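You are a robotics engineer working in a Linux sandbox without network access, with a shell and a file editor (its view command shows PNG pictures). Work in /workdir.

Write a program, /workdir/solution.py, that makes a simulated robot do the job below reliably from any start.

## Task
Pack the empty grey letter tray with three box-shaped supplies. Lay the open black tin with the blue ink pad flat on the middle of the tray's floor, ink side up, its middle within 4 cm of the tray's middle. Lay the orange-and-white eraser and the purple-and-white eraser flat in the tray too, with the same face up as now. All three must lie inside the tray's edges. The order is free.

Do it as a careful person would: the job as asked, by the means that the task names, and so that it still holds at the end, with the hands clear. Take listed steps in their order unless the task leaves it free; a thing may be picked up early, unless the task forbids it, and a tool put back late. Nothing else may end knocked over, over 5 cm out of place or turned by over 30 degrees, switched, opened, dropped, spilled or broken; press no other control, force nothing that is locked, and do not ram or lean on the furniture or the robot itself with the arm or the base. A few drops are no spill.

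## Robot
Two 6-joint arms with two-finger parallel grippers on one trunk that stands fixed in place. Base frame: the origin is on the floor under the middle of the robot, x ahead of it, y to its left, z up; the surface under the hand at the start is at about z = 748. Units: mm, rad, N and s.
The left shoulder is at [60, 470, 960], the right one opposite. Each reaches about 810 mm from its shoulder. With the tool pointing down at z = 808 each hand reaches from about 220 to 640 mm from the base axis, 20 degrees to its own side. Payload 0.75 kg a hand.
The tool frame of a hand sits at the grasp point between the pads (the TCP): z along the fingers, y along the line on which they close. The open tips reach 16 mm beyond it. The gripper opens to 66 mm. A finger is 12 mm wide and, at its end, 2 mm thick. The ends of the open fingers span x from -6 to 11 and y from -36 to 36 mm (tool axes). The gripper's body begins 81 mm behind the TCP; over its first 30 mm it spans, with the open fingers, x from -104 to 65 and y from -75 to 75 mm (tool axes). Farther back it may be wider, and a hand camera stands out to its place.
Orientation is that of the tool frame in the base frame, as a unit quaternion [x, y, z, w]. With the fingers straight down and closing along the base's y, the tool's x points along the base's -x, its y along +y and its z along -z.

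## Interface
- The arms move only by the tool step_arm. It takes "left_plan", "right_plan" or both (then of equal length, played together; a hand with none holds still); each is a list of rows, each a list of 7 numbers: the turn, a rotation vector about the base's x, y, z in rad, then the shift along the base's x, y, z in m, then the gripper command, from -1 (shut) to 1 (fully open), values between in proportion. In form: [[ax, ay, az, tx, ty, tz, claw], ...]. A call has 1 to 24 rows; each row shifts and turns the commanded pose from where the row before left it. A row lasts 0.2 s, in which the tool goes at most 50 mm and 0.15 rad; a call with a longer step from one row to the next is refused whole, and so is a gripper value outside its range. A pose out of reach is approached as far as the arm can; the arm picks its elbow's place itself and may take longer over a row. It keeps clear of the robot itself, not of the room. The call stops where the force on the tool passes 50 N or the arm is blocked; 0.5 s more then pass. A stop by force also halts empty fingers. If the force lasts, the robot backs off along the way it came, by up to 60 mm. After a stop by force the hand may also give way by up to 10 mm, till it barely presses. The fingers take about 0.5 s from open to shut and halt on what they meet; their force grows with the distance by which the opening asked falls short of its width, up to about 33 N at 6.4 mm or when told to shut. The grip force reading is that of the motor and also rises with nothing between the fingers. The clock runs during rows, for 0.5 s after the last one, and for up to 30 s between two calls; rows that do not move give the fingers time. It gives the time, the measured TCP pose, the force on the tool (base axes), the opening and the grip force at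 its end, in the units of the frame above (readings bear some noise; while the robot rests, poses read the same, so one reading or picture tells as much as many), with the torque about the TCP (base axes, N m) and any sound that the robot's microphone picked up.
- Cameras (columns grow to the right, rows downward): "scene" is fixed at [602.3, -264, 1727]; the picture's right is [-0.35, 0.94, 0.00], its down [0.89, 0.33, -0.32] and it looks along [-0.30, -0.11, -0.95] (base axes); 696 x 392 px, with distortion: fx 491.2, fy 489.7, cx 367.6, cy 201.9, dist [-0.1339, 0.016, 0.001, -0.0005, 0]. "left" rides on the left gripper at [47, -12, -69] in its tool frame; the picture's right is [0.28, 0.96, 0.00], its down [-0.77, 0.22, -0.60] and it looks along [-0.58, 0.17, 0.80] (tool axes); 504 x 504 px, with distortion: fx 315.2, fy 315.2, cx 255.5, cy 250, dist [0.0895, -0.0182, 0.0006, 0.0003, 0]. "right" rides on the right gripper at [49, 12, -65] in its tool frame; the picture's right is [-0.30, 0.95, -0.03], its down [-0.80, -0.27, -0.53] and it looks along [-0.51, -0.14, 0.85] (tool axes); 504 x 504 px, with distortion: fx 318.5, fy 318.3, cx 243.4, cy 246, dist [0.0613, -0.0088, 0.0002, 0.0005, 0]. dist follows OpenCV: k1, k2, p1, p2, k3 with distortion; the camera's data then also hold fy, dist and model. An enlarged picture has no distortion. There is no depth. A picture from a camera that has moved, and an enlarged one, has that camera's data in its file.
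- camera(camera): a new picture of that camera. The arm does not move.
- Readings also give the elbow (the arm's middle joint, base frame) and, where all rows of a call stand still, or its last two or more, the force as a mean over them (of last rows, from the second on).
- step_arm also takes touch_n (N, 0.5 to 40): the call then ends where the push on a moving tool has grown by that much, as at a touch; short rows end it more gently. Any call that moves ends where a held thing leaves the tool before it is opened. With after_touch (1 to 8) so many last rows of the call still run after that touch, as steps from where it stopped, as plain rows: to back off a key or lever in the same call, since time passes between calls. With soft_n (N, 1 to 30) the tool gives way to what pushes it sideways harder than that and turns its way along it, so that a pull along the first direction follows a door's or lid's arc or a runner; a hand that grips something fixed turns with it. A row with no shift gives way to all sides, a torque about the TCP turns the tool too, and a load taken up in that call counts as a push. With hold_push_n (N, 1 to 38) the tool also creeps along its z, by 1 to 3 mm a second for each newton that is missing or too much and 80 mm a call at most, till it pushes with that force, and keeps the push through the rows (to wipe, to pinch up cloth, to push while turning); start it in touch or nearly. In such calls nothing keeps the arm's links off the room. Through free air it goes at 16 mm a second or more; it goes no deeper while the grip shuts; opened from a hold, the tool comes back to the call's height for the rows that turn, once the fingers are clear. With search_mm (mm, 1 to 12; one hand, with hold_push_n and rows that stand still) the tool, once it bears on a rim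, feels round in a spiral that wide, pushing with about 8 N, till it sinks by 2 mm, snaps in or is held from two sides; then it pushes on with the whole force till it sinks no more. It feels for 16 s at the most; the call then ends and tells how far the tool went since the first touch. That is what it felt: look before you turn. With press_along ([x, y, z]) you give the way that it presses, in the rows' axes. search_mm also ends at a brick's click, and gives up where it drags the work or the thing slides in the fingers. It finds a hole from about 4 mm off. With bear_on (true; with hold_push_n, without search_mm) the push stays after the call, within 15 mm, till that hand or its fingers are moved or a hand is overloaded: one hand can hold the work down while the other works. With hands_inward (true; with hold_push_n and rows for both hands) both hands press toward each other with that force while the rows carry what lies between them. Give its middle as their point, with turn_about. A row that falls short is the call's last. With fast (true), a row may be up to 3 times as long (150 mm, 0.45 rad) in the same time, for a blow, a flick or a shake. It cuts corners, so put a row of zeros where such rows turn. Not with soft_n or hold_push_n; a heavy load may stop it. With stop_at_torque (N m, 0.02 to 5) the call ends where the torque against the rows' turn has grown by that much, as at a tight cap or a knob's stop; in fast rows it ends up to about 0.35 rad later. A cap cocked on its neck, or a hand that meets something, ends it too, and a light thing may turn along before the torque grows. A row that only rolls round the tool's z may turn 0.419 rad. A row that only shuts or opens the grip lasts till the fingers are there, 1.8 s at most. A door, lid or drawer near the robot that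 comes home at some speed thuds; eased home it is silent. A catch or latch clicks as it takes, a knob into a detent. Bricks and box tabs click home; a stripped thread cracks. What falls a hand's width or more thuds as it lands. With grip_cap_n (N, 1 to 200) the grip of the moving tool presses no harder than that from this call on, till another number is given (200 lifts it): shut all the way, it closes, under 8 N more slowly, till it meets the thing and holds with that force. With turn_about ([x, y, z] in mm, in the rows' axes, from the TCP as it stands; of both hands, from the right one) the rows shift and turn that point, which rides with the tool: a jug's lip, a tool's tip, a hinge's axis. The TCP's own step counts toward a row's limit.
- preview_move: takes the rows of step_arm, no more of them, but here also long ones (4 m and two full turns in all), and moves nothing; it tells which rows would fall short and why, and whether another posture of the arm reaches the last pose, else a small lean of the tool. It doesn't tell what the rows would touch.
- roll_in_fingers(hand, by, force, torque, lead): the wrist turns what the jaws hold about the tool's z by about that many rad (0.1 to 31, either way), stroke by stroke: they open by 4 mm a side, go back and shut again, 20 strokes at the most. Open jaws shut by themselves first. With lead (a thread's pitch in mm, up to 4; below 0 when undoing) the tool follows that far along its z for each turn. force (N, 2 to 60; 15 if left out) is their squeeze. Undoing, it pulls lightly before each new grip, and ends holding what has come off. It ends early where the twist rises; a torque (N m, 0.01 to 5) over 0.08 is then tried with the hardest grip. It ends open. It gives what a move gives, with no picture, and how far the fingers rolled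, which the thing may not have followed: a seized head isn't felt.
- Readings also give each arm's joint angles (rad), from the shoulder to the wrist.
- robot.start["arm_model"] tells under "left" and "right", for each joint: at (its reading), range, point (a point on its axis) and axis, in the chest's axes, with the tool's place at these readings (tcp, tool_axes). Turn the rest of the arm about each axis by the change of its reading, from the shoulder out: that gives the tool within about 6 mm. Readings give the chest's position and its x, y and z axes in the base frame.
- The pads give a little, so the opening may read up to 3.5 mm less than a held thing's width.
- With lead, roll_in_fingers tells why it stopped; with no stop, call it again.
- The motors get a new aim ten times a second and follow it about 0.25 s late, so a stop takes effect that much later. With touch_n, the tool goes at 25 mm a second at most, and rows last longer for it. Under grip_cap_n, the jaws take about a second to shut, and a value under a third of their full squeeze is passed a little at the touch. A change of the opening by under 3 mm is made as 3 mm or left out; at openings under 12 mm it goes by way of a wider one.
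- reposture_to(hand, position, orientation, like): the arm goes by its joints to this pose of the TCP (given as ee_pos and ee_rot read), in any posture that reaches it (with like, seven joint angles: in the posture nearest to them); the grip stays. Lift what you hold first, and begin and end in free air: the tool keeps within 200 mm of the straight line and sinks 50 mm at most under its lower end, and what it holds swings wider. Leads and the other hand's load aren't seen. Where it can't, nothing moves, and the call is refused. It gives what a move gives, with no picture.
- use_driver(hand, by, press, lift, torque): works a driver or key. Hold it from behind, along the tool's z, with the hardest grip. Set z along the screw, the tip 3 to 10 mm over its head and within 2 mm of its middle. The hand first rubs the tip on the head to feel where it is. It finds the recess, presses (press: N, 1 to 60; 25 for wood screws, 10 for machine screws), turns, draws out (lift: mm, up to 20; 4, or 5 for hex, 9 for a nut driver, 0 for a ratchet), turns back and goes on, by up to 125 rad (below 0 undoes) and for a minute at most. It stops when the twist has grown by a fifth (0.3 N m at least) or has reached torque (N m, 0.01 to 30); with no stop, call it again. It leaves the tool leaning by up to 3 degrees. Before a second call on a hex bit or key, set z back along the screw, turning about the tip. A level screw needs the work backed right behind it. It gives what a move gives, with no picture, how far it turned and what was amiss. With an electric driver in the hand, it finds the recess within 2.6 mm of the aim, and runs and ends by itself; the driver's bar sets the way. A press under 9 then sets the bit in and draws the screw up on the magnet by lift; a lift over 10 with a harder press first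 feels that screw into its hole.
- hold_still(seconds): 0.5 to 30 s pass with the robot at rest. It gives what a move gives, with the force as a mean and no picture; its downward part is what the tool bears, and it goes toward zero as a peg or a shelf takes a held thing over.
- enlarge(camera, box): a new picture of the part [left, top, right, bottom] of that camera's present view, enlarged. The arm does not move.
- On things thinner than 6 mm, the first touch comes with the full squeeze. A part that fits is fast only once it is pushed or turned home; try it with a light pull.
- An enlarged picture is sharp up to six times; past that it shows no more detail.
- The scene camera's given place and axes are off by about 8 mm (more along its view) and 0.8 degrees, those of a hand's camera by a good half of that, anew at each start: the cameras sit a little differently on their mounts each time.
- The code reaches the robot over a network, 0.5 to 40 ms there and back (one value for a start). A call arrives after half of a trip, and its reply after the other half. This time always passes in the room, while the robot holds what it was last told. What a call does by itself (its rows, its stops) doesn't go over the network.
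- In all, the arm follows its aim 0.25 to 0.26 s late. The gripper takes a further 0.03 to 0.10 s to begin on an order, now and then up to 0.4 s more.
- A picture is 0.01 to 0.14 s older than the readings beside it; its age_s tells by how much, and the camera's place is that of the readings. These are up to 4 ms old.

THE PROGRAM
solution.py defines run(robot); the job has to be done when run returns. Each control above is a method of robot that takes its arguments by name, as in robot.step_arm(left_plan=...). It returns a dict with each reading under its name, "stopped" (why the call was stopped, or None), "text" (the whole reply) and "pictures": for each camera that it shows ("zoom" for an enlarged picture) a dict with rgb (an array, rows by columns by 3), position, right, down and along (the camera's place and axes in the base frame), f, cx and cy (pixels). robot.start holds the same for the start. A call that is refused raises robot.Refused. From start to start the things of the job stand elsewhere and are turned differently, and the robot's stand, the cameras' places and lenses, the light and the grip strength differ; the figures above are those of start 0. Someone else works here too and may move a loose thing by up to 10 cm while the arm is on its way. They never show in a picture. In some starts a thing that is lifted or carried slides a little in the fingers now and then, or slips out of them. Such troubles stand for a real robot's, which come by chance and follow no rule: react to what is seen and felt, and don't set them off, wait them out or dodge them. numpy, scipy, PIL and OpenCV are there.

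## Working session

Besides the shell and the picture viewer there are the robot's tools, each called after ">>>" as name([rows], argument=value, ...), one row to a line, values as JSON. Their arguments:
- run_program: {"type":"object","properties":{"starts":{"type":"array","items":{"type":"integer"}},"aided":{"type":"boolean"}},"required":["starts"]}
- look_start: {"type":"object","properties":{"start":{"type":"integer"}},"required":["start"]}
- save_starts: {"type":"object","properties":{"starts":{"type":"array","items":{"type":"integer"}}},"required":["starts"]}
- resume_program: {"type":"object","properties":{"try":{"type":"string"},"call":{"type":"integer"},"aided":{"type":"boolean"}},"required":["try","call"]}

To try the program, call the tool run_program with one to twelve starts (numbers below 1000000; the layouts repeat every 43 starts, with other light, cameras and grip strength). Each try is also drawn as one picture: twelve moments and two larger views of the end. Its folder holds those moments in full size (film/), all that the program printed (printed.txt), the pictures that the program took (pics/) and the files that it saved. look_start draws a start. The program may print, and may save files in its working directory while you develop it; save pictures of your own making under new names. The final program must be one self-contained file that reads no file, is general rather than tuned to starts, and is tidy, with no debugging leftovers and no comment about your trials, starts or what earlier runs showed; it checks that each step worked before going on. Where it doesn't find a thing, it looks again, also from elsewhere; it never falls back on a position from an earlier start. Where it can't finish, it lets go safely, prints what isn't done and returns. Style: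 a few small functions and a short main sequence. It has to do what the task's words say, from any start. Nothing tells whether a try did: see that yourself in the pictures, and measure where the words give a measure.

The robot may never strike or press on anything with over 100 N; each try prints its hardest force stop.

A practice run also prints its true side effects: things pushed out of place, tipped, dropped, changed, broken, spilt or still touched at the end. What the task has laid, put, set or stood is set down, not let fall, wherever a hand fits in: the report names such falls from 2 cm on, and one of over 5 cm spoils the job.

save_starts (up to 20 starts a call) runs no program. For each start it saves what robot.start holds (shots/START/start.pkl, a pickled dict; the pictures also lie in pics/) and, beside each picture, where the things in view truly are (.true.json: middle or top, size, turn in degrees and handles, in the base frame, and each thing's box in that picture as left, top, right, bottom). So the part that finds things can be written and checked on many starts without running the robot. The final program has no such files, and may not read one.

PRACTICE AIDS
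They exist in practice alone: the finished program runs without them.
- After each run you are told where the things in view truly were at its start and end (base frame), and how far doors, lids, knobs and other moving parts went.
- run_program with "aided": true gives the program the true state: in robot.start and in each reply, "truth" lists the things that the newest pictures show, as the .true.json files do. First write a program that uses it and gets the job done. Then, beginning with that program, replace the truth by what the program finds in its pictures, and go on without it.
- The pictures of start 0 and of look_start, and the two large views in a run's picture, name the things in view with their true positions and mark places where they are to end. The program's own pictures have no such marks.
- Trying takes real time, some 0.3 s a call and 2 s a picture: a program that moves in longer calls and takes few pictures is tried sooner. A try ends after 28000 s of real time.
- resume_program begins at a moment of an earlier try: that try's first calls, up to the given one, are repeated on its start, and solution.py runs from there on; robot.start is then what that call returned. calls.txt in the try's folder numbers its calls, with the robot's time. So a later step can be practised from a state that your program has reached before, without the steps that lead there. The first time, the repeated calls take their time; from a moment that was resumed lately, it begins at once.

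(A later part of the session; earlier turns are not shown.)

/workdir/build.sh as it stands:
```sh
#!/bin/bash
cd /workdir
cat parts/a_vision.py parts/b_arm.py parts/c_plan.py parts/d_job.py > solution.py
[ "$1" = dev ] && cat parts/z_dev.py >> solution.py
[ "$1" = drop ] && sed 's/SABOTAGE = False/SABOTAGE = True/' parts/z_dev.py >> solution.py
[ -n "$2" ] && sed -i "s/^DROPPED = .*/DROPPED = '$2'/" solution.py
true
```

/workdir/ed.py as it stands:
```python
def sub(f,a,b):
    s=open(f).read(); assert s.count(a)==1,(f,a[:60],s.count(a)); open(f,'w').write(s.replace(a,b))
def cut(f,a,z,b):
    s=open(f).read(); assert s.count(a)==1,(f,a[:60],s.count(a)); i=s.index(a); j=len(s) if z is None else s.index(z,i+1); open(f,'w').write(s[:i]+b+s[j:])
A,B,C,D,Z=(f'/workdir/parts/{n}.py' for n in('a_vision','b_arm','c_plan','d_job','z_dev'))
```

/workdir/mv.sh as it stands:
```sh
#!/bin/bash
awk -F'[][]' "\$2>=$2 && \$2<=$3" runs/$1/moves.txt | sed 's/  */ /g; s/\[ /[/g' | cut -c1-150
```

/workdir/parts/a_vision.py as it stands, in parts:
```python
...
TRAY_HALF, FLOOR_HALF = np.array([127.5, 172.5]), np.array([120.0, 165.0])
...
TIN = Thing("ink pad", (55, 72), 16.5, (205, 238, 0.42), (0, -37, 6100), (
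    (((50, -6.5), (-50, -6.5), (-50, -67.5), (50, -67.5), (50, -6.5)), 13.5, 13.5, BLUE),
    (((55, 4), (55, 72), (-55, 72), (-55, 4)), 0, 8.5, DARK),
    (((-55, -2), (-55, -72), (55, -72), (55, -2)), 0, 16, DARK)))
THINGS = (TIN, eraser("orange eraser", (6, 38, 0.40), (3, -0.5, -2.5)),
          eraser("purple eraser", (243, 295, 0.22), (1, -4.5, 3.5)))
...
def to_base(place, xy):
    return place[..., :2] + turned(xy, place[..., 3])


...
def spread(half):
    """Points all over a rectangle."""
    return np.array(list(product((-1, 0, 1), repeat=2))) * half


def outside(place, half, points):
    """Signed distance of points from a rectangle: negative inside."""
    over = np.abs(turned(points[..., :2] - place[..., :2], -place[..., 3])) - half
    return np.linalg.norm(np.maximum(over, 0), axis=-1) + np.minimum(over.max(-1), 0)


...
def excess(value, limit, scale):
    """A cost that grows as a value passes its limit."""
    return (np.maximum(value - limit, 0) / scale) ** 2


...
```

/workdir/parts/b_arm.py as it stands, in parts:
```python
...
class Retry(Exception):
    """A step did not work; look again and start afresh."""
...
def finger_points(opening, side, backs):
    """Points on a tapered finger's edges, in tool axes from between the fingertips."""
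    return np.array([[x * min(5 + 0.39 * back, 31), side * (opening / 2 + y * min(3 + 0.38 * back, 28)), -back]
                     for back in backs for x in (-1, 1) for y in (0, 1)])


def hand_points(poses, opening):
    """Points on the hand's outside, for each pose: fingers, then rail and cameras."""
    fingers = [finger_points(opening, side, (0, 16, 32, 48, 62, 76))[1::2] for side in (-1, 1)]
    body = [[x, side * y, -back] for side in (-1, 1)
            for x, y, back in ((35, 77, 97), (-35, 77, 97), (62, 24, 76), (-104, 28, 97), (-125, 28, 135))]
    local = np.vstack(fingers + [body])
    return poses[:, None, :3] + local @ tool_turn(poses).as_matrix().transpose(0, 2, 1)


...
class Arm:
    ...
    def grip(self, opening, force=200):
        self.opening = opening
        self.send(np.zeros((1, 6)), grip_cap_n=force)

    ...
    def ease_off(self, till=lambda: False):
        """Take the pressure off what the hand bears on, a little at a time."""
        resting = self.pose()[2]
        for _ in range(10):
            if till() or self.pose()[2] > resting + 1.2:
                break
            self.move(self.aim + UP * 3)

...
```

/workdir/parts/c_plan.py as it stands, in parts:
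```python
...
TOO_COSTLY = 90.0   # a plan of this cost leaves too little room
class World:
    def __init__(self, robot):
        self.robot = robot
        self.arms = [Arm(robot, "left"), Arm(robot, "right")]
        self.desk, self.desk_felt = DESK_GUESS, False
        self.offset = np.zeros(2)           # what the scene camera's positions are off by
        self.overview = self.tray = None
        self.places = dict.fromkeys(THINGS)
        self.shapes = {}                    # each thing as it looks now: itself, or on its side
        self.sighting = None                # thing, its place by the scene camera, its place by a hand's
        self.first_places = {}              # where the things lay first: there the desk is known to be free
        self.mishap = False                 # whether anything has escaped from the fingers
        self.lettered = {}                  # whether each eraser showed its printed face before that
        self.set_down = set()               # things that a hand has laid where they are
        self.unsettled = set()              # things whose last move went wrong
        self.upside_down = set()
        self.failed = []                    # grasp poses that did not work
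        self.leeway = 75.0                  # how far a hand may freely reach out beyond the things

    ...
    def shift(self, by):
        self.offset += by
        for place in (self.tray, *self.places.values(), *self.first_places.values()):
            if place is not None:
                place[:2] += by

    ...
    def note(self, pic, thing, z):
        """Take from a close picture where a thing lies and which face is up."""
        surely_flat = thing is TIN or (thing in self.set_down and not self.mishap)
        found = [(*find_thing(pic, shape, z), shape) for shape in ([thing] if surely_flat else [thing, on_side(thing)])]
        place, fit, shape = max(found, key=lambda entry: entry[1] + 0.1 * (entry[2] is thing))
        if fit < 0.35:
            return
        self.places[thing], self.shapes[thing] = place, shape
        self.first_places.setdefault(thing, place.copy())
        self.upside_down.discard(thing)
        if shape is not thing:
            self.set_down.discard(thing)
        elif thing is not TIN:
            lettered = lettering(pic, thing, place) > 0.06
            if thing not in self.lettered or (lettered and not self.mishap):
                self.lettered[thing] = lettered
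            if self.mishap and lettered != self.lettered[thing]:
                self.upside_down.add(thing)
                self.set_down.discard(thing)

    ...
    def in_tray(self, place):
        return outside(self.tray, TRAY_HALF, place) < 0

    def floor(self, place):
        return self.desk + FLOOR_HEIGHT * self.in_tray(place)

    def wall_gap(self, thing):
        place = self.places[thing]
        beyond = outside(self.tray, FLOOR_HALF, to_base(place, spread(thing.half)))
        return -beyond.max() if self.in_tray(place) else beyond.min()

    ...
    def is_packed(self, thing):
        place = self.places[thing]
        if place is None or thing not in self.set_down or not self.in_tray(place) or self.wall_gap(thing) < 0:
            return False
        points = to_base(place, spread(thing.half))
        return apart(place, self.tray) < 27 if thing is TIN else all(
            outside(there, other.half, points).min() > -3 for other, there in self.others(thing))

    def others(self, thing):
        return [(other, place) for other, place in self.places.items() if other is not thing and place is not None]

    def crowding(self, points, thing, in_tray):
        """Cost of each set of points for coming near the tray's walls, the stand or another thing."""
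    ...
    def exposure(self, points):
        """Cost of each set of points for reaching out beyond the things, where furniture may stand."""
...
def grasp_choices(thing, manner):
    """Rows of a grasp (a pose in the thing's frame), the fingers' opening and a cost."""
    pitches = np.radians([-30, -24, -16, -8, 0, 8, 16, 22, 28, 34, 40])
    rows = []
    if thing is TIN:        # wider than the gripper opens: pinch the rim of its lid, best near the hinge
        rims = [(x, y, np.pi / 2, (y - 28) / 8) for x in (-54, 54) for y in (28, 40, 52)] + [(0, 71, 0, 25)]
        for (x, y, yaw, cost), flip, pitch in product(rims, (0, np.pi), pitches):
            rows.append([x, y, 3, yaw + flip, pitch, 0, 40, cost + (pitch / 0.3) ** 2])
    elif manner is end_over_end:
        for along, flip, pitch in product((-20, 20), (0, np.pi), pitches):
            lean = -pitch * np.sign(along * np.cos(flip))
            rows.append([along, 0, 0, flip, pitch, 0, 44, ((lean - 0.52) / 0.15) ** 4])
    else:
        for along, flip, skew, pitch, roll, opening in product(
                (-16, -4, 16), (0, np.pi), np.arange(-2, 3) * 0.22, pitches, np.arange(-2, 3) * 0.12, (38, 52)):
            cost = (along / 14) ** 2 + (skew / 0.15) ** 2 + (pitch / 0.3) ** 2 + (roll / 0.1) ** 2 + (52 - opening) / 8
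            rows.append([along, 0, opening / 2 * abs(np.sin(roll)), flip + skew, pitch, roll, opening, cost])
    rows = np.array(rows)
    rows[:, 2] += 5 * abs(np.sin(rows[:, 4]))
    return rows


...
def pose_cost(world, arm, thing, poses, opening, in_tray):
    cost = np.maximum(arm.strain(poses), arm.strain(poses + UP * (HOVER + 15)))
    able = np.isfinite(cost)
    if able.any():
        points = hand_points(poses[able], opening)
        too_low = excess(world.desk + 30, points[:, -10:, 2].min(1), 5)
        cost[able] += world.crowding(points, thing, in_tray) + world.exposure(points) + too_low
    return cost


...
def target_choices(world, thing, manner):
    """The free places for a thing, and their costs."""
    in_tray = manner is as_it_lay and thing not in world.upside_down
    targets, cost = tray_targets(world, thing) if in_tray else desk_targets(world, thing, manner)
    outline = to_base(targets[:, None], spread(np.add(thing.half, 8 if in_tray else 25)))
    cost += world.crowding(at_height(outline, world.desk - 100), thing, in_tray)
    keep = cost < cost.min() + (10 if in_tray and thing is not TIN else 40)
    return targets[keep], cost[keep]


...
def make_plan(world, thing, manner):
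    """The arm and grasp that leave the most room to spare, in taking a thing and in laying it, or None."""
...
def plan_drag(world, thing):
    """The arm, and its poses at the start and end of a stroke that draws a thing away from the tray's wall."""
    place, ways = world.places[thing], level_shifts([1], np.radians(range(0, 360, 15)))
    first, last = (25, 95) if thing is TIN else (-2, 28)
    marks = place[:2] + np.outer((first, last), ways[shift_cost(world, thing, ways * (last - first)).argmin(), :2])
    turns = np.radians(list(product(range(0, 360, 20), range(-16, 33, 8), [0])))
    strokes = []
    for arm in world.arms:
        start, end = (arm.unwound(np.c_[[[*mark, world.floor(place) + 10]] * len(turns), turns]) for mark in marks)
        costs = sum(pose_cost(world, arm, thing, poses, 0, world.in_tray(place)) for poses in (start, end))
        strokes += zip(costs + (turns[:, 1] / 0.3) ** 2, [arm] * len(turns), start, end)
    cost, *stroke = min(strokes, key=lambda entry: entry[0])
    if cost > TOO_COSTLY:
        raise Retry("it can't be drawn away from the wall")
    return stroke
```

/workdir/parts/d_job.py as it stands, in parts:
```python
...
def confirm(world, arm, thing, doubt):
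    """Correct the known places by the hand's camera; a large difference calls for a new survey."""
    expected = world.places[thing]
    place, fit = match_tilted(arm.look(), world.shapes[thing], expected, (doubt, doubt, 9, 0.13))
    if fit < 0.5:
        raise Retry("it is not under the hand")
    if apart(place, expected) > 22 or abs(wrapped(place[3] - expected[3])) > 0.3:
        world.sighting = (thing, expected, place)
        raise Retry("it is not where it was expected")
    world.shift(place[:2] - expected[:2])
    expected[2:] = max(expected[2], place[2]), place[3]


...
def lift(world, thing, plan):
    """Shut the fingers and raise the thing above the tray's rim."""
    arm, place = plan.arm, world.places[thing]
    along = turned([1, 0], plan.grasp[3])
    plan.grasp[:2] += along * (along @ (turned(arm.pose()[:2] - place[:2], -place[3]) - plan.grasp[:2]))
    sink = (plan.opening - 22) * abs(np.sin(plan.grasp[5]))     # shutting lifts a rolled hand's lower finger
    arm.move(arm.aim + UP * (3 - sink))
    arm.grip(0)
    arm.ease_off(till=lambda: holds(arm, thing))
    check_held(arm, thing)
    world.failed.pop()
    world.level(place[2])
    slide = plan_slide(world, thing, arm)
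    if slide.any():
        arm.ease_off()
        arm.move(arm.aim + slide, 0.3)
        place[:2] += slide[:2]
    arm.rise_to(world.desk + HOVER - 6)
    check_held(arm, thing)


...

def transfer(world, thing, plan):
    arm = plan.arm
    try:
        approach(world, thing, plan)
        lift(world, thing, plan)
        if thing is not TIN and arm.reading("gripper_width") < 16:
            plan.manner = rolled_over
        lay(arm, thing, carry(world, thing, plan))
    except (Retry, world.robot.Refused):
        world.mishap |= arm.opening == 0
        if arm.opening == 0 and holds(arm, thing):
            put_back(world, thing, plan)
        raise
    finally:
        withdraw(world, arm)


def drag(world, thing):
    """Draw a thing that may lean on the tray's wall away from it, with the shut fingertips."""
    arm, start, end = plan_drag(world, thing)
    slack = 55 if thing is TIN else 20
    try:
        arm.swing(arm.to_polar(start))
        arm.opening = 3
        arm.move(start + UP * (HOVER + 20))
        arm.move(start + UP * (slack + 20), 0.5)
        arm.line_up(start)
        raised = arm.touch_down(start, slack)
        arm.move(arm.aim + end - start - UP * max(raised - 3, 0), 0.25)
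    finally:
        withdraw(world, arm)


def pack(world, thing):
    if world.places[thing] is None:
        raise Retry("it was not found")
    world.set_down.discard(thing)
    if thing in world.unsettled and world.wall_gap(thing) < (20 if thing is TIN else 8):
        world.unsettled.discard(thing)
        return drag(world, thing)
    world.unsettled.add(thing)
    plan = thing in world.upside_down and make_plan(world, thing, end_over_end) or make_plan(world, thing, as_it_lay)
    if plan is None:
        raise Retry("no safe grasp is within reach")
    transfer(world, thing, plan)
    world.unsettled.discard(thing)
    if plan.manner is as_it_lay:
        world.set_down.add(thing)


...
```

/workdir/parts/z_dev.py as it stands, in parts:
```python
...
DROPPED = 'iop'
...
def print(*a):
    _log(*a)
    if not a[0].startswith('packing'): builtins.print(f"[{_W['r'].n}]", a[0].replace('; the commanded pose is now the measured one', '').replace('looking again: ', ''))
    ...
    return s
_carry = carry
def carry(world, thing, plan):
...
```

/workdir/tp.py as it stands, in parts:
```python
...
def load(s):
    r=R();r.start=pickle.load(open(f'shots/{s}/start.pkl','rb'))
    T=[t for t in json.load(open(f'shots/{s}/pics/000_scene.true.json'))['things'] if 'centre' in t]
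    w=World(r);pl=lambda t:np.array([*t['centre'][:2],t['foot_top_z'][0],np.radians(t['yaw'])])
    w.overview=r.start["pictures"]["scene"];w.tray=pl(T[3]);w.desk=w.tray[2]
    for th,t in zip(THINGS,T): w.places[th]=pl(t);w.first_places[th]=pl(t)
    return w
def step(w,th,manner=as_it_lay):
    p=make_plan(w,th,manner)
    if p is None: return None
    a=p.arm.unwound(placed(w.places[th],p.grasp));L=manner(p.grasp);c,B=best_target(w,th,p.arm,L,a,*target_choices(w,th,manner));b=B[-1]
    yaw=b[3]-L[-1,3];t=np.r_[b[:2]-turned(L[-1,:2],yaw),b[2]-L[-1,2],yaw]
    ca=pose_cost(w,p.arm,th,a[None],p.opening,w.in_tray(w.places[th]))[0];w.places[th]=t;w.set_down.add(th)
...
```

```bash
cd /workdir; python3 - <<'E'
from ed import *
cut(D,'''    if thing in world.unsettled and world.wall_gap''','''    transfer(world, thing, plan)
    world.unsettled''','''    plan = thing in world.upside_down and make_plan(world, thing, end_over_end) or make_plan(world, thing, as_it_lay)
    if (plan is None or thing in world.unsettled) and world.wall_gap(thing) < 24:
        world.unsettled.discard(thing)
        return drag(world, thing)
    if plan is None:
        raise Retry("no safe grasp is within reach")
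    world.unsettled.add(thing)
''')
sub(D,'Draw a thing that may lean on the tray\'s wall away from it','Draw a thing that leans on the tray\'s wall, or lies too near it, away')
sub(C,'''        self.upside_down.discard(thing)
''','''        self.upside_down.discard(thing)
        if fit > 0.8:
            self.unsettled.discard(thing)
''')
sub(C,'# things whose last move went wrong','# things that may lie askew, since their last move went wrong')
sub(C,'''        cost[able] += world.crowding(points, thing, in_tray) + world.exposure(points) + too_low
''','''        on_rim = 0 if in_tray else excess(5, outside(world.tray, TRAY_HALF, points[:, :4]).min(1), 0.5)
        cost[able] += world.crowding(points, thing, in_tray) + world.exposure(points) + too_low + on_rim
''')
sub(B,'''    """Points on the hand's outside, for each pose: fingers, then rail and cameras."""
    fingers = [finger_points(opening, side, (0, 16, 32, 48, 62, 76))[1::2] for side in (-1, 1)]''','''    """Points on the hand's outside, for each pose: four at the fingertips first, ten on the rail and cameras last."""
    fingers = [finger_points(opening, side, [back])[1::2] for back in (0, 16, 32, 48, 62, 76) for side in (-1, 1)]''')
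sub(C,'''    if cost > TOO_COSTLY:
        raise Retry("it can't''','''    if cost > 2 * TOO_COSTLY:
        raise Retry("it can't''')
sub(C,'(-2, 28)','(0, 30)')
E
cat > t12.py <<'E'
exec(open('tp.py').read().split("if __name__")[0])
def trial(k):
    rng=np.random.default_rng(k); s=k%30; w=load(s); step(w,TIN); th=THINGS[1+rng.integers(2)]
    if th is THINGS[2]: step(w,THINGS[1])
    p0=w.places[th].copy(); mode=sys.argv[1]
    for _ in range(20000):
        p=p0+np.r_[rng.normal(0,40 if mode=='flip' else 70,2),0,rng.uniform(-3.2,3.2)]; w.places[th]=p
        g=w.wall_gap(th)
        if g>3 and p[0]>215 and all(outside(q,o.half,to_base(p,spread(th.half))).min()>0 for o,q in w.others(th)) and (mode=='flip' or g<22): break
    else: return None
    p[2]=w.floor(p); o=f'{k} L{s} {th.name[0]} {p[:2]} in{int(w.in_tray(p))} g{g:.0f}:'; t0=time.time()
    if mode=='flip': w.upside_down.add(th)
    for n in range(8):
        if w.is_packed(th): return n,o+f' {time.time()-t0:.0f}s'
        if th in w.upside_down:
            r=step(w,th,end_over_end)
            if r: o+=f' E{r[0]:.0f}'; w.upside_down.discard(th); continue
        r=step(w,th)
        if r: o+=f' L{r[0]:.0f}'; continue
        if w.wall_gap(th)>=24: return 9,o+' NONE'
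        try: a,b,c=plan_drag(w,th)
        except Retry: return 9,o+' NODRAG'
        w.places[th][:2]+=(c-b)[:2]*.8; o+=' D'
    return 9,o+' LOOP'
R_=[r for r in Pool(4).map(trial,range(int(sys.argv[2]))) if r]
print(np.bincount([r[0] for r in R_]))
for r in R_:
    if r[0]>int(sys.argv[3]): print(r[1])
E
time python3 t12.py flip 150 3; time python3 t12.py tight 120 2
```

```text
[  0   0 103  40   1   0   0   0   0   6]
11 L11 o [ 752. -180.] in0 g116: NONE
27 L27 o [ 747. -211.] in0 g86: NONE
44 L14 p [647. -75.] in0 g112: NONE
57 L27 o [ 734. -188.] in0 g59: NONE
94 L4 o [416. 287.] in0 g18: D L14 E8 L6 20s
102 L12 o [637. -50.] in0 g44: NONE
131 L11 o [ 748. -253.] in0 g140: NONE
[  0 107   6   0   0   0   0   0   0   7]
15 L15 p [604. -84.] in0 g15: NODRAG
27 L27 o [ 773. -124.] in0 g21: NODRAG
50 L20 p [ 704. -219.] in0 g4: NODRAG
53 L23 p [565. -15.] in0 g4: NODRAG
57 L27 o [ 748. -141.] in0 g20: NODRAG
68 L8 o [616. -46.] in0 g6: NODRAG
104 L14 p [545.  10.] in0 g19: NODRAG
real	6m2.940s
user	11m45.880s
sys	0m0.223s

real	0m58.080s
user	1m53.361s
sys	0m0.338s
```

```bash
cd /workdir; python3 - <<'E'
from ed import *
cut(C,'''        for along, flip, skew, pitch, roll, opening in product(''','''            rows.append([along, 0, opening / 2''','''        spans = [*product(np.arange(-2, 3) * 0.22, (38, 52)), *product((-0.75, 0.75), [64])]
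        for along, flip, (skew, opening), pitch, roll in product(
                (-16, -4, 16), (0, np.pi), spans, pitches, np.arange(-2, 3) * 0.12):
            cost = (along / 14) ** 2 + (skew / 0.15) ** 2 + (pitch / 0.3) ** 2 + (roll / 0.1) ** 2 + 2 * (opening < 40)
''')
sub(C,'(10 if in_tray and thing is not TIN else 40)','(40 if thing is TIN else 10 if in_tray else 26)')
sub(D,'''    arm.grip(0)
    arm.ease_off(till''','''    arm.grip(30)
    arm.grip(0)
    arm.ease_off(till''')
sub(Z,'''_carry = carry''','''_gc = grasp_choices
def grasp_choices(thing, manner):
    rows = _gc(thing, manner)
    if DROPPED == 'skew' and thing is not TIN and manner is as_it_lay: rows[:, 7] += np.where(rows[:, 6] == 64, -25, 25)
    return rows
_carry = carry''')
E
time python3 t12.py flip 110 3; time python3 t12.py tight 120 2
```

```text
[ 0  0 75 31  1  0  0  0  0  3]
11 L11 o [ 752. -180.] in0 g116: NONE
27 L27 o [ 747. -211.] in0 g86: NONE
57 L27 o [ 734. -188.] in0 g59: NONE
94 L4 o [416. 287.] in0 g18: D L14 E8 L6 22s
[  0 110   4   0   0   0   0   0   0   6]
27 L27 o [ 773. -124.] in0 g21: NODRAG
50 L20 p [ 704. -219.] in0 g4: NODRAG
53 L23 p [565. -15.] in0 g4: NODRAG
57 L27 o [ 748. -141.] in0 g20: NODRAG
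68 L8 o [616. -46.] in0 g6: NODRAG
104 L14 p [545.  10.] in0 g19: NODRAG
real	5m5.771s
user	9m59.802s
sys	0m1.444s

real	0m58.353s
user	1m54.098s
sys	0m0.308s
```

```bash
cd /workdir; ./build.sh dev skew; timeout 500 python3 smoke.py | tail -3
```

```text
3/0: 2 [155] all three lie in the tray; 1/1: 2 [238] all three lie in the tray; 8/2: 15 [403] all three lie in the tray; 12/3: 2 [183] all three lie in the tray; 5/4: 3 [153] all three lie in the tray; 9/5: 23 [801] not done: orange eraser; 14/6: 19 [523] not done: orange eraser, purple eraser; 0/7: 18 [565] not done: orange eraser
```

>>> run_program(starts=[57,56,48], aided=true)

```text
start 57: the program ran to its end; ended at 195 s after 183 calls; force stops 0; side effects: none; picture: runs/030_start57/film.png
truly, at the start (base frame, mm): ink pad middle [573.0, -324.0, 760.0], turned -60.0 degrees; out tray top [385.0, -20.0, 756.0], turned -2.0 degrees; eraser middle [482.0, 253.0, 758.0], turned -25.0 degrees; eraser middle [643.0, -88.0, 758.0], turned -30.0 degrees; out tray middle [385.0, -20.0, 784.0], turned -2.0 degrees
truly, at the end (base frame, mm): ink pad middle [374.0, -35.0, 764.0], turned -30.0 degrees; out tray top [385.0, -20.0, 756.0], turned -2.0 degrees; eraser middle [435.0, 72.0, 762.0], turned -35.0 degrees; eraser middle [450.0, -140.0, 762.0], turned -29.0 degrees; computer mouse middle [542.0, -899.0, 771.0], turned -85.0 degrees
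truly, parts that move: window monitor minus button slides from 0 (shut) to 2 (open) mm: -0 at the start, -0 to -0 on the way, -0 at the end; window monitor plus button slides from 0 (shut) to 2 (open) mm: -0 at the start, -0 to -0 on the way, -0 at the end; window monitor input button slides from 0 (shut) to 2 (open) mm: -0 at the start, -0 to -0 on the way, -0 at the end; window monitor screen turns from 0 (shut) to 15 (open) degrees: 9 at the start, 9 to 9 on the way, 9 at the end
[70] it is not where it was expected
[182] all three lie in the tray
END off 19 [(27, 0, 4), (41, 0, 4), (18, 0, 4)] (wall gap, tilt, height)

start 56: the program ran to its end; ended at 276 s after 255 calls; force stops 0; side effects: none; picture: runs/030_start56/film.png
truly, at the start (base frame, mm): ink pad middle [580.0, -470.0, 768.0], turned 61.0 degrees; out tray top [435.0, -81.0, 764.0], turned 94.0 degrees; eraser middle [548.0, -284.0, 765.0], turned -165.0 degrees; eraser middle [531.0, 127.0, 765.0], turned 126.0 degrees; out tray middle [435.0, -81.0, 792.0], turned 94.0 degrees
truly, at the end (base frame, mm): ink pad middle [429.0, -84.0, 772.0], turned 123.0 degrees; out tray top [435.0, -82.0, 764.0], turned 94.0 degrees; eraser middle [543.0, -141.0, 769.0], turned 177.0 degrees; eraser middle [356.0, -6.0, 769.0], turned -159.0 degrees
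[142] it is not where it was expected
[152] it is not where it was expected
[194] it is not in the fingers
[254] all three lie in the tray
END off 6 [(35, 0, 4), (29, 0, 4), (19, 0, 4)] (wall gap, tilt, height)

start 48: the program ran to its end; ended at 185 s after 178 calls; force stops 0; side effects: none; picture: runs/030_start48/film.png
truly, at the start (base frame, mm): ink pad middle [288.0, -352.0, 759.0], turned 87.0 degrees; out tray top [502.0, -29.0, 755.0], turned 179.0 degrees; eraser middle [593.0, -279.0, 757.0], turned 171.0 degrees; eraser middle [304.0, 193.0, 757.0], turned -12.0 degrees; out tray middle [502.0, -29.0, 784.0], turned 179.0 degrees
truly, at the end (base frame, mm): ink pad middle [506.0, -44.0, 763.0], turned -138.0 degrees; out tray top [502.0, -29.0, 755.0], turned 179.0 degrees; eraser middle [433.0, -144.0, 761.0], turned 42.0 degrees; eraser middle [435.0, 86.0, 761.0], turned 1.0 degrees; keyboard middle [573.0, -753.0, 764.0], turned -108.0 degrees; computer mouse middle [379.0, -950.0, 770.0], turned -90.0 degrees
[30] slide ink pa gap 95 [20.  0.]
[177] all three lie in the tray
END off 16 [(26, 0, 4), (20, 0, 4), (20, 0, 4)] (wall gap, tilt, height)
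```

```bash
cd /workdir; ls runs | tail -8; for s in 57 56 48; do grep -E "PLAN.*eraser|held|again" runs/030_start$s/log.txt | sed 's/  */ /g' | awk '/PLAN/{n=0} n++<3' | cut -c1-110; done; awk -F'[][]' '$2>=158 && $2<=204' runs/030_start56/log.txt | sed 's/  */ /g' | cut -c1-130; ./mv.sh 030_start56 176 184
```

```text
028_start149
028_start150
028_start151
028_start154
028_start25
030_start48
030_start56
030_start57
[28] held? w 2.0 g 33.2 tip [ 573.8 -261.3 758.7]
[30] held? w 2.0 g 32.7 tip [ 567.1 -263.3 855.3]
[31] held? w 2.0 g 33.1 tip [344.3 22.6 861.8]
[62] PLAN orange eraser as_it_lay left at [-4. 0. 0.] ypr [-43. 0. 0.] open 64.0 (0.3s)
[70] looking again: it is not where it was expected
[77] PLAN orange eraser as_it_lay left at [-4. 0. 0.] ypr [-43. 0. 0.] open 64.0 (0.3s)
[100] held? w 21.1 g 33.0 tip [404.8 284.9 752.5]
[102] held? w 21.1 g 32.8 tip [399.9 290.2 854.8]
[131] PLAN purple eraser as_it_lay right at [-4. 0. 7.] ypr [43. 40. 6.9] open 64.0 (0.2s)
[149] held? w 21.2 g 33.4 tip [641.9 -83.7 759. ]
[151] held? w 21.1 g 32.9 tip [637. -87.1 856.5]
[30] held? w 2.3 g 25.0 tip [ 581.3 -407.2 765.5]
[32] held? w 2.3 g 25.2 tip [ 573.9 -408.7 862.4]
[33] held? w 2.3 g 24.9 tip [377.8 -51.2 861.1]
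[64] PLAN orange eraser as_it_lay right at [-4. 0. 1.4] ypr [223. 16. 0.] open 64.0 (0.6s)
[84] held? w 23.7 g 25.1 tip [ 551.2 -284. 761.7]
[86] held? w 23.2 g 24.5 tip [ 548.5 -284.4 862.5]
[119] PLAN purple eraser as_it_lay left at [16. 0. 3.8] ypr [137. 0. 6.9] open 64.0 (0.6s)
[142] looking again: it is not where it was expected
[149] PLAN purple eraser as_it_lay left at [-16. 0. 6.6] ypr [223. 34. -6.9] open 64.0 (0.6s)
[152] looking again: it is not where it was expected
[159] PLAN purple eraser as_it_lay left at [16. 0. 5.2] ypr [ 43. -16. 6.9] open 64.0 (0.7s)
[191] held? w 0.0 g 19.7 tip [577.3 145.9 763.7]
[194] looking again: it is not in the fingers
[202] PLAN purple eraser as_it_lay left at [-4. 0. 6.2] ypr [223. 28. -6.9] open 64.0 (0.5s)
[221] held? w 20.9 g 25.5 tip [635.6 121.7 769.6]
[223] held? w 20.9 g 24.4 tip [631.3 124.5 864. ]
[30] held? w 2.0 g 33.1 tip [ 263.5 -296. 756. ]
[37] held? w 2.0 g 33.2 tip [ 281.1 -298.8 854.2]
[39] held? w 2.0 g 33.1 tip [480.7 -99. 856.1]
[66] PLAN orange eraser as_it_lay right at [16. 0. 3.8] ypr [-43. 0. -6.9] open 64.0 (0.4s)
[86] held? w 21.0 g 33.2 tip [ 583.1 -277. 753.4]
[88] held? w 20.8 g 32.9 tip [ 578.3 -277.4 852.4]
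[119] PLAN purple eraser as_it_lay left at [-4. 0. 0.] ypr [-43. 0. 0.] open 64.0 (0.4s)
[142] held? w 20.8 g 33.2 tip [304.1 193.1 751.3]
[144] held? w 20.8 g 32.8 tip [296.5 194.4 854.3]
[158] scene orange eraser [ 570.5 -141.1 765.6 -3.2] fit 0.99 err [27.5 -0.1] 0deg dz 2 tilt 0
[159] scene purple eraser [617.8 133.4 761.6 2.2] fit 0.93 err [26.8 -0.6] -0deg dz 2 tilt 0
[159] scene purple eraser [622.9 130.7 761.6 2.3] fit 0.52 err [31.9 -3.3] 1deg dz 2 tilt 0
[159] packing the purple eraser
[159] PLAN purple eraser as_it_lay left at [16. 0. 5.2] ypr [ 43. -16. 6.9] open 64.0 (0.7s)
[163] hand purple eraser [596.1 132.6 759.4 2.2] fit 0.90 err [ 5.1 -1.4] -3deg dz -1 tilt 0
[166] hand purple eraser [592.4 129.6 757.1 2.2] fit 0.93 err [ 1.4 -4.4] -3deg dz -3 tilt 0
[177] touch -1.8 at [581.4 143.7 765.1] off [-1.7 1.1] lag 6.7 F [-32.6 19.9 11.5]
[178] hand purple eraser [590.1 126.6 756.4 2.2] fit 0.90 err [-0.9 -7.4] -3deg dz -4 tilt 0
[191] held? w 0.0 g 19.7 tip [577.3 145.9 763.7]
[194] looking again: it is not in the fingers
[199] tray [440.5 -84.5 761.6 4.8] 0.74 moved 11 err [ 5.5 -2.5] -179deg dz 2 tilt 0
[200] scene ink pad [429.4 -89.2 765.6 2.2] fit 0.89 err [ 0.4 -5.2] 0deg dz 2 tilt 0
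[201] scene orange eraser [ 545.1 -144.9 765.6 -3.2] fit 0.99 err [ 2.1 -3.9] 0deg dz 2 tilt 0
[201] scene orange eraser [ 546.6 -151.7 765.6 -3.2] fit 0.58 err [ 3.6 -10.7] 0deg dz 2 tilt 0
[202] scene purple eraser [629.3 128.4 761.6 2.3] fit 0.94 err [ 1.3 -4.6] -0deg dz 2 tilt 0
[202] scene purple eraser [633.5 127.3 761.6 2.3] fit 0.56 err [ 5.5 -5.7] -0deg dz 2 tilt 0
[202] packing the purple eraser
[202] PLAN purple eraser as_it_lay left at [-4. 0. 6.2] ypr [223. 28. -6.9] open 64.0 (0.5s)
[176] t194.0 l n1 d[0.9 -0.6 -2.5] -> [581.1 143.7 765.2] [-190. -13.9 5.3] F[-29.5 19.4 9.7] w66.0/64.0 g0.1 
[177] t194.7 l n1 d[0. 0. -2.5] -> [581.4 143.7 765.1] [-189.8 -13.8 5.3] F[-32.6 19.9 11.5] w66.0/64.0 g0.1 
[179] t195.6 l n1 d[0. 0. -2.] -> [581.5 143.6 765. ] [-189.7 -13.9 5.4] F[-34.2 21.2 13.9] w66.0/64.0 g0.0 
[180] t196.5 l n1 d[0. 0. 0.] -> [584.6 145.2 763. ] [-190.2 -14.2 5.5] F[-8. 6.6 9.9] w30.6/30 g0.9 
[181] t197.4 l n1 d[0. 0. 0.] -> [584.5 145.7 760.9] [-190.3 -14.2 5.3] F[-17. 10.9 7.4] w0.0/0 g19.7 
[182] t198.2 l n1 d[0. 0. 3.] -> [584.5 145.6 760.9] [-190.3 -14.2 5.3] F[-16.3 12.1 5. ] w0.0/0 g19.8 
[183] t198.9 l n1 d[0. 0. 3.] -> [584.5 145.6 760.9] [-190.3 -14.2 5.3] F[-16.1 13.1 1.6] w0.0/0 g20.1 
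[184] t199.6 l n1 d[0. 0. 3.] -> [583.7 145.5 761.1] [-190.3 -14. 5.3] F[-13.7 10.9 0.7] w0.0/0 g19.8 
```

```bash
cd /workdir; awk -F'[][]' '$2>=119 && $2<=157' runs/030_start56/log.txt | grep -v "ink pad\|orange" | sed 's/  */ /g' | cut -c1-130; python3 tl.py runs/030_start56/look_1{2,3,4,5,6}?.pkl
```

```text
[119] scene purple eraser [530.2 125.3 761.6 2.1] fit 0.93 err [-0.8 -1.7] -3deg dz 2 tilt 0
[119] scene purple eraser [527.2 117.8 761.6 2.1] fit 0.68 err [-3.8 -9.2] -3deg dz 2 tilt 0
[119] packing the purple eraser
[119] PLAN purple eraser as_it_lay left at [16. 0. 3.8] ypr [137. 0. 6.9] open 64.0 (0.6s)
[123] hand purple eraser [537. 127.6 759.4 2.2] fit 0.91 err [6. 0.6] -2deg dz -1 tilt 0
[126] hand purple eraser [558. 126.1 760.4 2.2] fit 0.93 err [-11. -2.9] -2deg dz 0 tilt 0
[137] touch 3.2 at [550.8 138.9 768.6] off [ 2.1 -0.3] lag 11.7 F [13.5 -9.3 9.5]
[138] hand purple eraser [591.7 129.1 765.9 2.2] fit 0.72 err [-5.3 0.1] -3deg dz 6 tilt 0
[141] hand purple eraser [591.7 132.9 764.8 2.3] fit 0.89 err [ 0.7 -1.1] 1deg dz 5 tilt 0
[142] looking again: it is not where it was expected
[146] tray [463.5 -82.5 761.6 1.6] 0.77 moved 2 err [28.5 -0.5] 1deg dz 2 tilt 0
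[149] scene purple eraser [617.7 133.1 761.6 2.2] fit 0.93 err [26.7 -0.9] -1deg dz 2 tilt 0
[149] scene purple eraser [614.7 124.8 761.6 2.2] fit 0.52 err [23.7 -9.2] -4deg dz 2 tilt 0
[149] packing the purple eraser
[149] PLAN purple eraser as_it_lay left at [-16. 0. 6.6] ypr [223. 34. -6.9] open 64.0 (0.6s)
[152] hand purple eraser [595.2 126.4 759.4 2.3] fit 0.88 err [ 4.2 -7.6] 1deg dz -1 tilt 0
[152] looking again: it is not where it was expected
[156] tray [464. -81. 761.6 1.7] 0.74 moved 9 err [29. 1.] 1deg dz 2 tilt 0
0.03987526893615723
```

View /tmp/b.png

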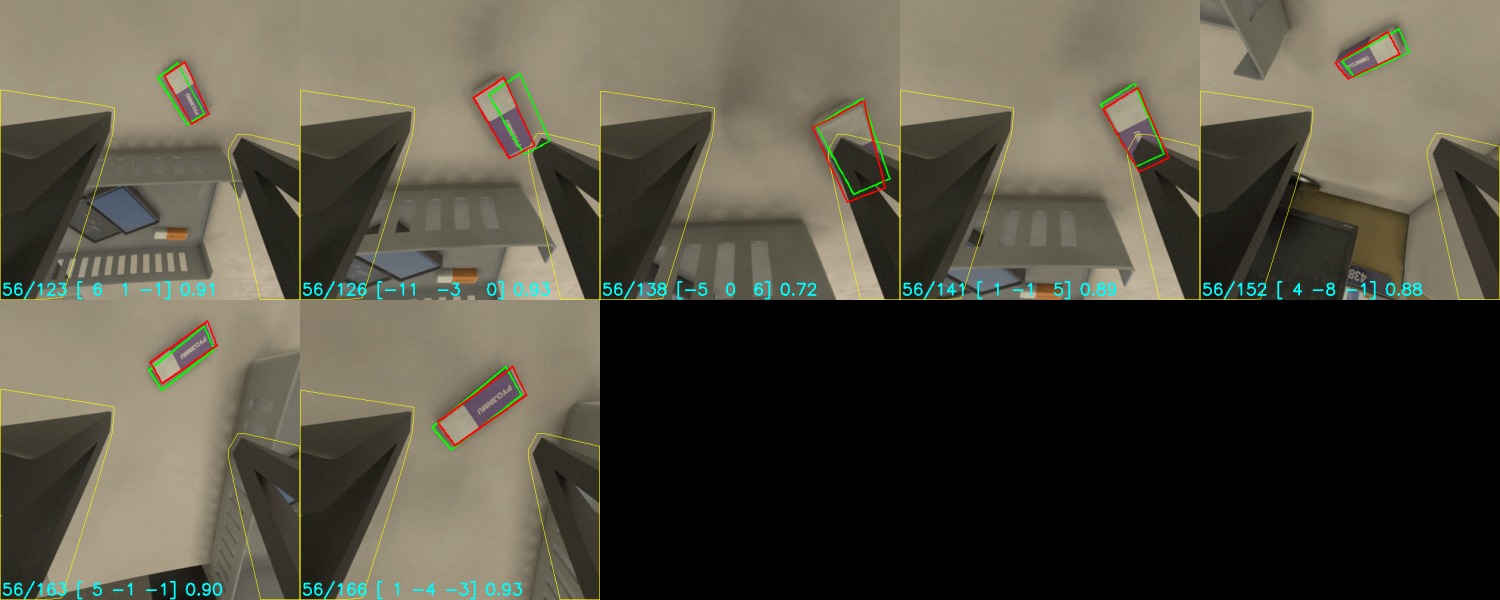

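```bash
cd /workdir; grep -c "doubt / 3" parts/d_job.py; python3 - <<'E'
from ed import *
sub(D,'''    world.shift(place[:2] - expected[:2])
    expected[2:] = max(expected[2], place[2]), place[3]
''','''    world.shift(np.clip(place[:2] - expected[:2], -doubt / 3, doubt / 3))
    expected[:] = *place[:2], max(expected[2], place[2]), place[3]
''')
cut(C,'''        spans = [*product''','''            cost = (along / 14)''','''        spans = [*product((-16, -4, 16), np.arange(-2, 3) * 0.22, (38, 52)), (-2, -0.75, 64), (-2, 0.75, 64)]
        for (along, skew, opening), flip, pitch, roll in product(spans, (0, np.pi), pitches, np.arange(-2, 3) * 0.12):
''')
E
./build.sh dev op; timeout 500 python3 smoke.py | tail -3; sed -n 226,238p runs/028_start137/calls.txt
```

```text
0
3/0: 1 [153] all three lie in the tray; 1/1: 13 [455] not done: orange eraser; 8/2: 12 [341] all three lie in the tray; 12/3: 16 [536] not done: orange eraser, purple eraser; 5/4: 3 [153] all three lie in the tray; 9/5: 11 [440] all three lie in the tray; 14/6: 13 [425] not done: orange eraser; 0/7: 20 [641] not done: orange eraser
226 275.2 s step_arm
227 275.9 s step_arm
228 276.7 s step_arm
229 277.4 s step_arm
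230 278.2 s step_arm
231 278.9 s step_arm
232 280.3 s step_arm
233 282.2 s step_arm
234 283.9 s step_arm
235 286.1 s step_arm
236 289.4 s step_arm
237 289.5 s camera
238 290.1 s enlarge
```

>>> resume_program(try="028_start137", call=237, aided=true)

```text
start 137: the program ran to its end; ended at 586 s after 269 calls; force stops 0; side effects: none; picture: runs/031_start137/film.png
truly, at the start (base frame, mm): ink pad middle [256.0, -263.0, 749.0], turned 105.0 degrees; out tray top [420.0, 65.0, 745.0], turned -94.0 degrees; eraser middle [523.0, -102.0, 747.0], turned -11.0 degrees; eraser middle [262.0, 320.0, 747.0], turned -123.0 degrees; out tray middle [420.0, 65.0, 774.0], turned -94.0 degrees
truly, at the end (base frame, mm): ink pad middle [412.0, 54.0, 753.0], turned -66.0 degrees; out tray top [420.0, 65.0, 745.0], turned -94.0 degrees; eraser middle [293.0, 10.0, 751.0], turned 97.0 degrees; eraser middle [314.0, 143.0, 751.0], turned -1.0 degrees; computer mouse middle [497.0, -874.0, 760.0], turned -85.0 degrees; report page middle [634.0, 738.0, 742.0], its own corners [[491.0, 850.0, 742.0], [481.0, 641.0, 742.0], [777.0, 626.0, 742.0], [788.0, 835.0, 743.0]], 100% lying open; report page middle [638.0, 739.0, 742.0], its own corners [[497.0, 855.0, 742.0], [482.0, 645.0, 743.0], [778.0, 624.0, 742.0], [793.0, 834.0, 743.0]], 100% lying open; report page middle [641.0, 736.0, 743.0], its own corners [[499.0, 851.0, 743.0], [486.0, 641.0, 743.0], [782.0, 622.0, 742.0], [796.0, 832.0, 743.0]], 100% lying open
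truly, parts that move: window monitor minus button slides from 0 (shut) to 2 (open) mm: -0 at the start, -0 to -0 on the way, -0 at the end; window monitor plus button slides from 0 (shut) to 2 (open) mm: -0 at the start, -0 to -0 on the way, -0 at the end; window monitor input button slides from 0 (shut) to 2 (open) mm: -0 at the start, -0 to -0 on the way, -0 at the end
[83] end_over_end
  -> orange tilt 0 gap -128 h 0
[195] slide purple gap 95 [20.  0.]
[204] stopped in row 5 (left hand): the held thing left the tool
[268] all three lie in the tray
END off 14 [(26, 0, 4), (24, 0, 4), (22, 0, 4)] (wall gap, tilt, height)
```

```bash
cd /workdir; ./build.sh dev; rm -rf parts_v5; cp -r parts parts_v5; python3 -c "import ast;ast.parse(open('solution.py').read())"
```

```text
(no output)
```

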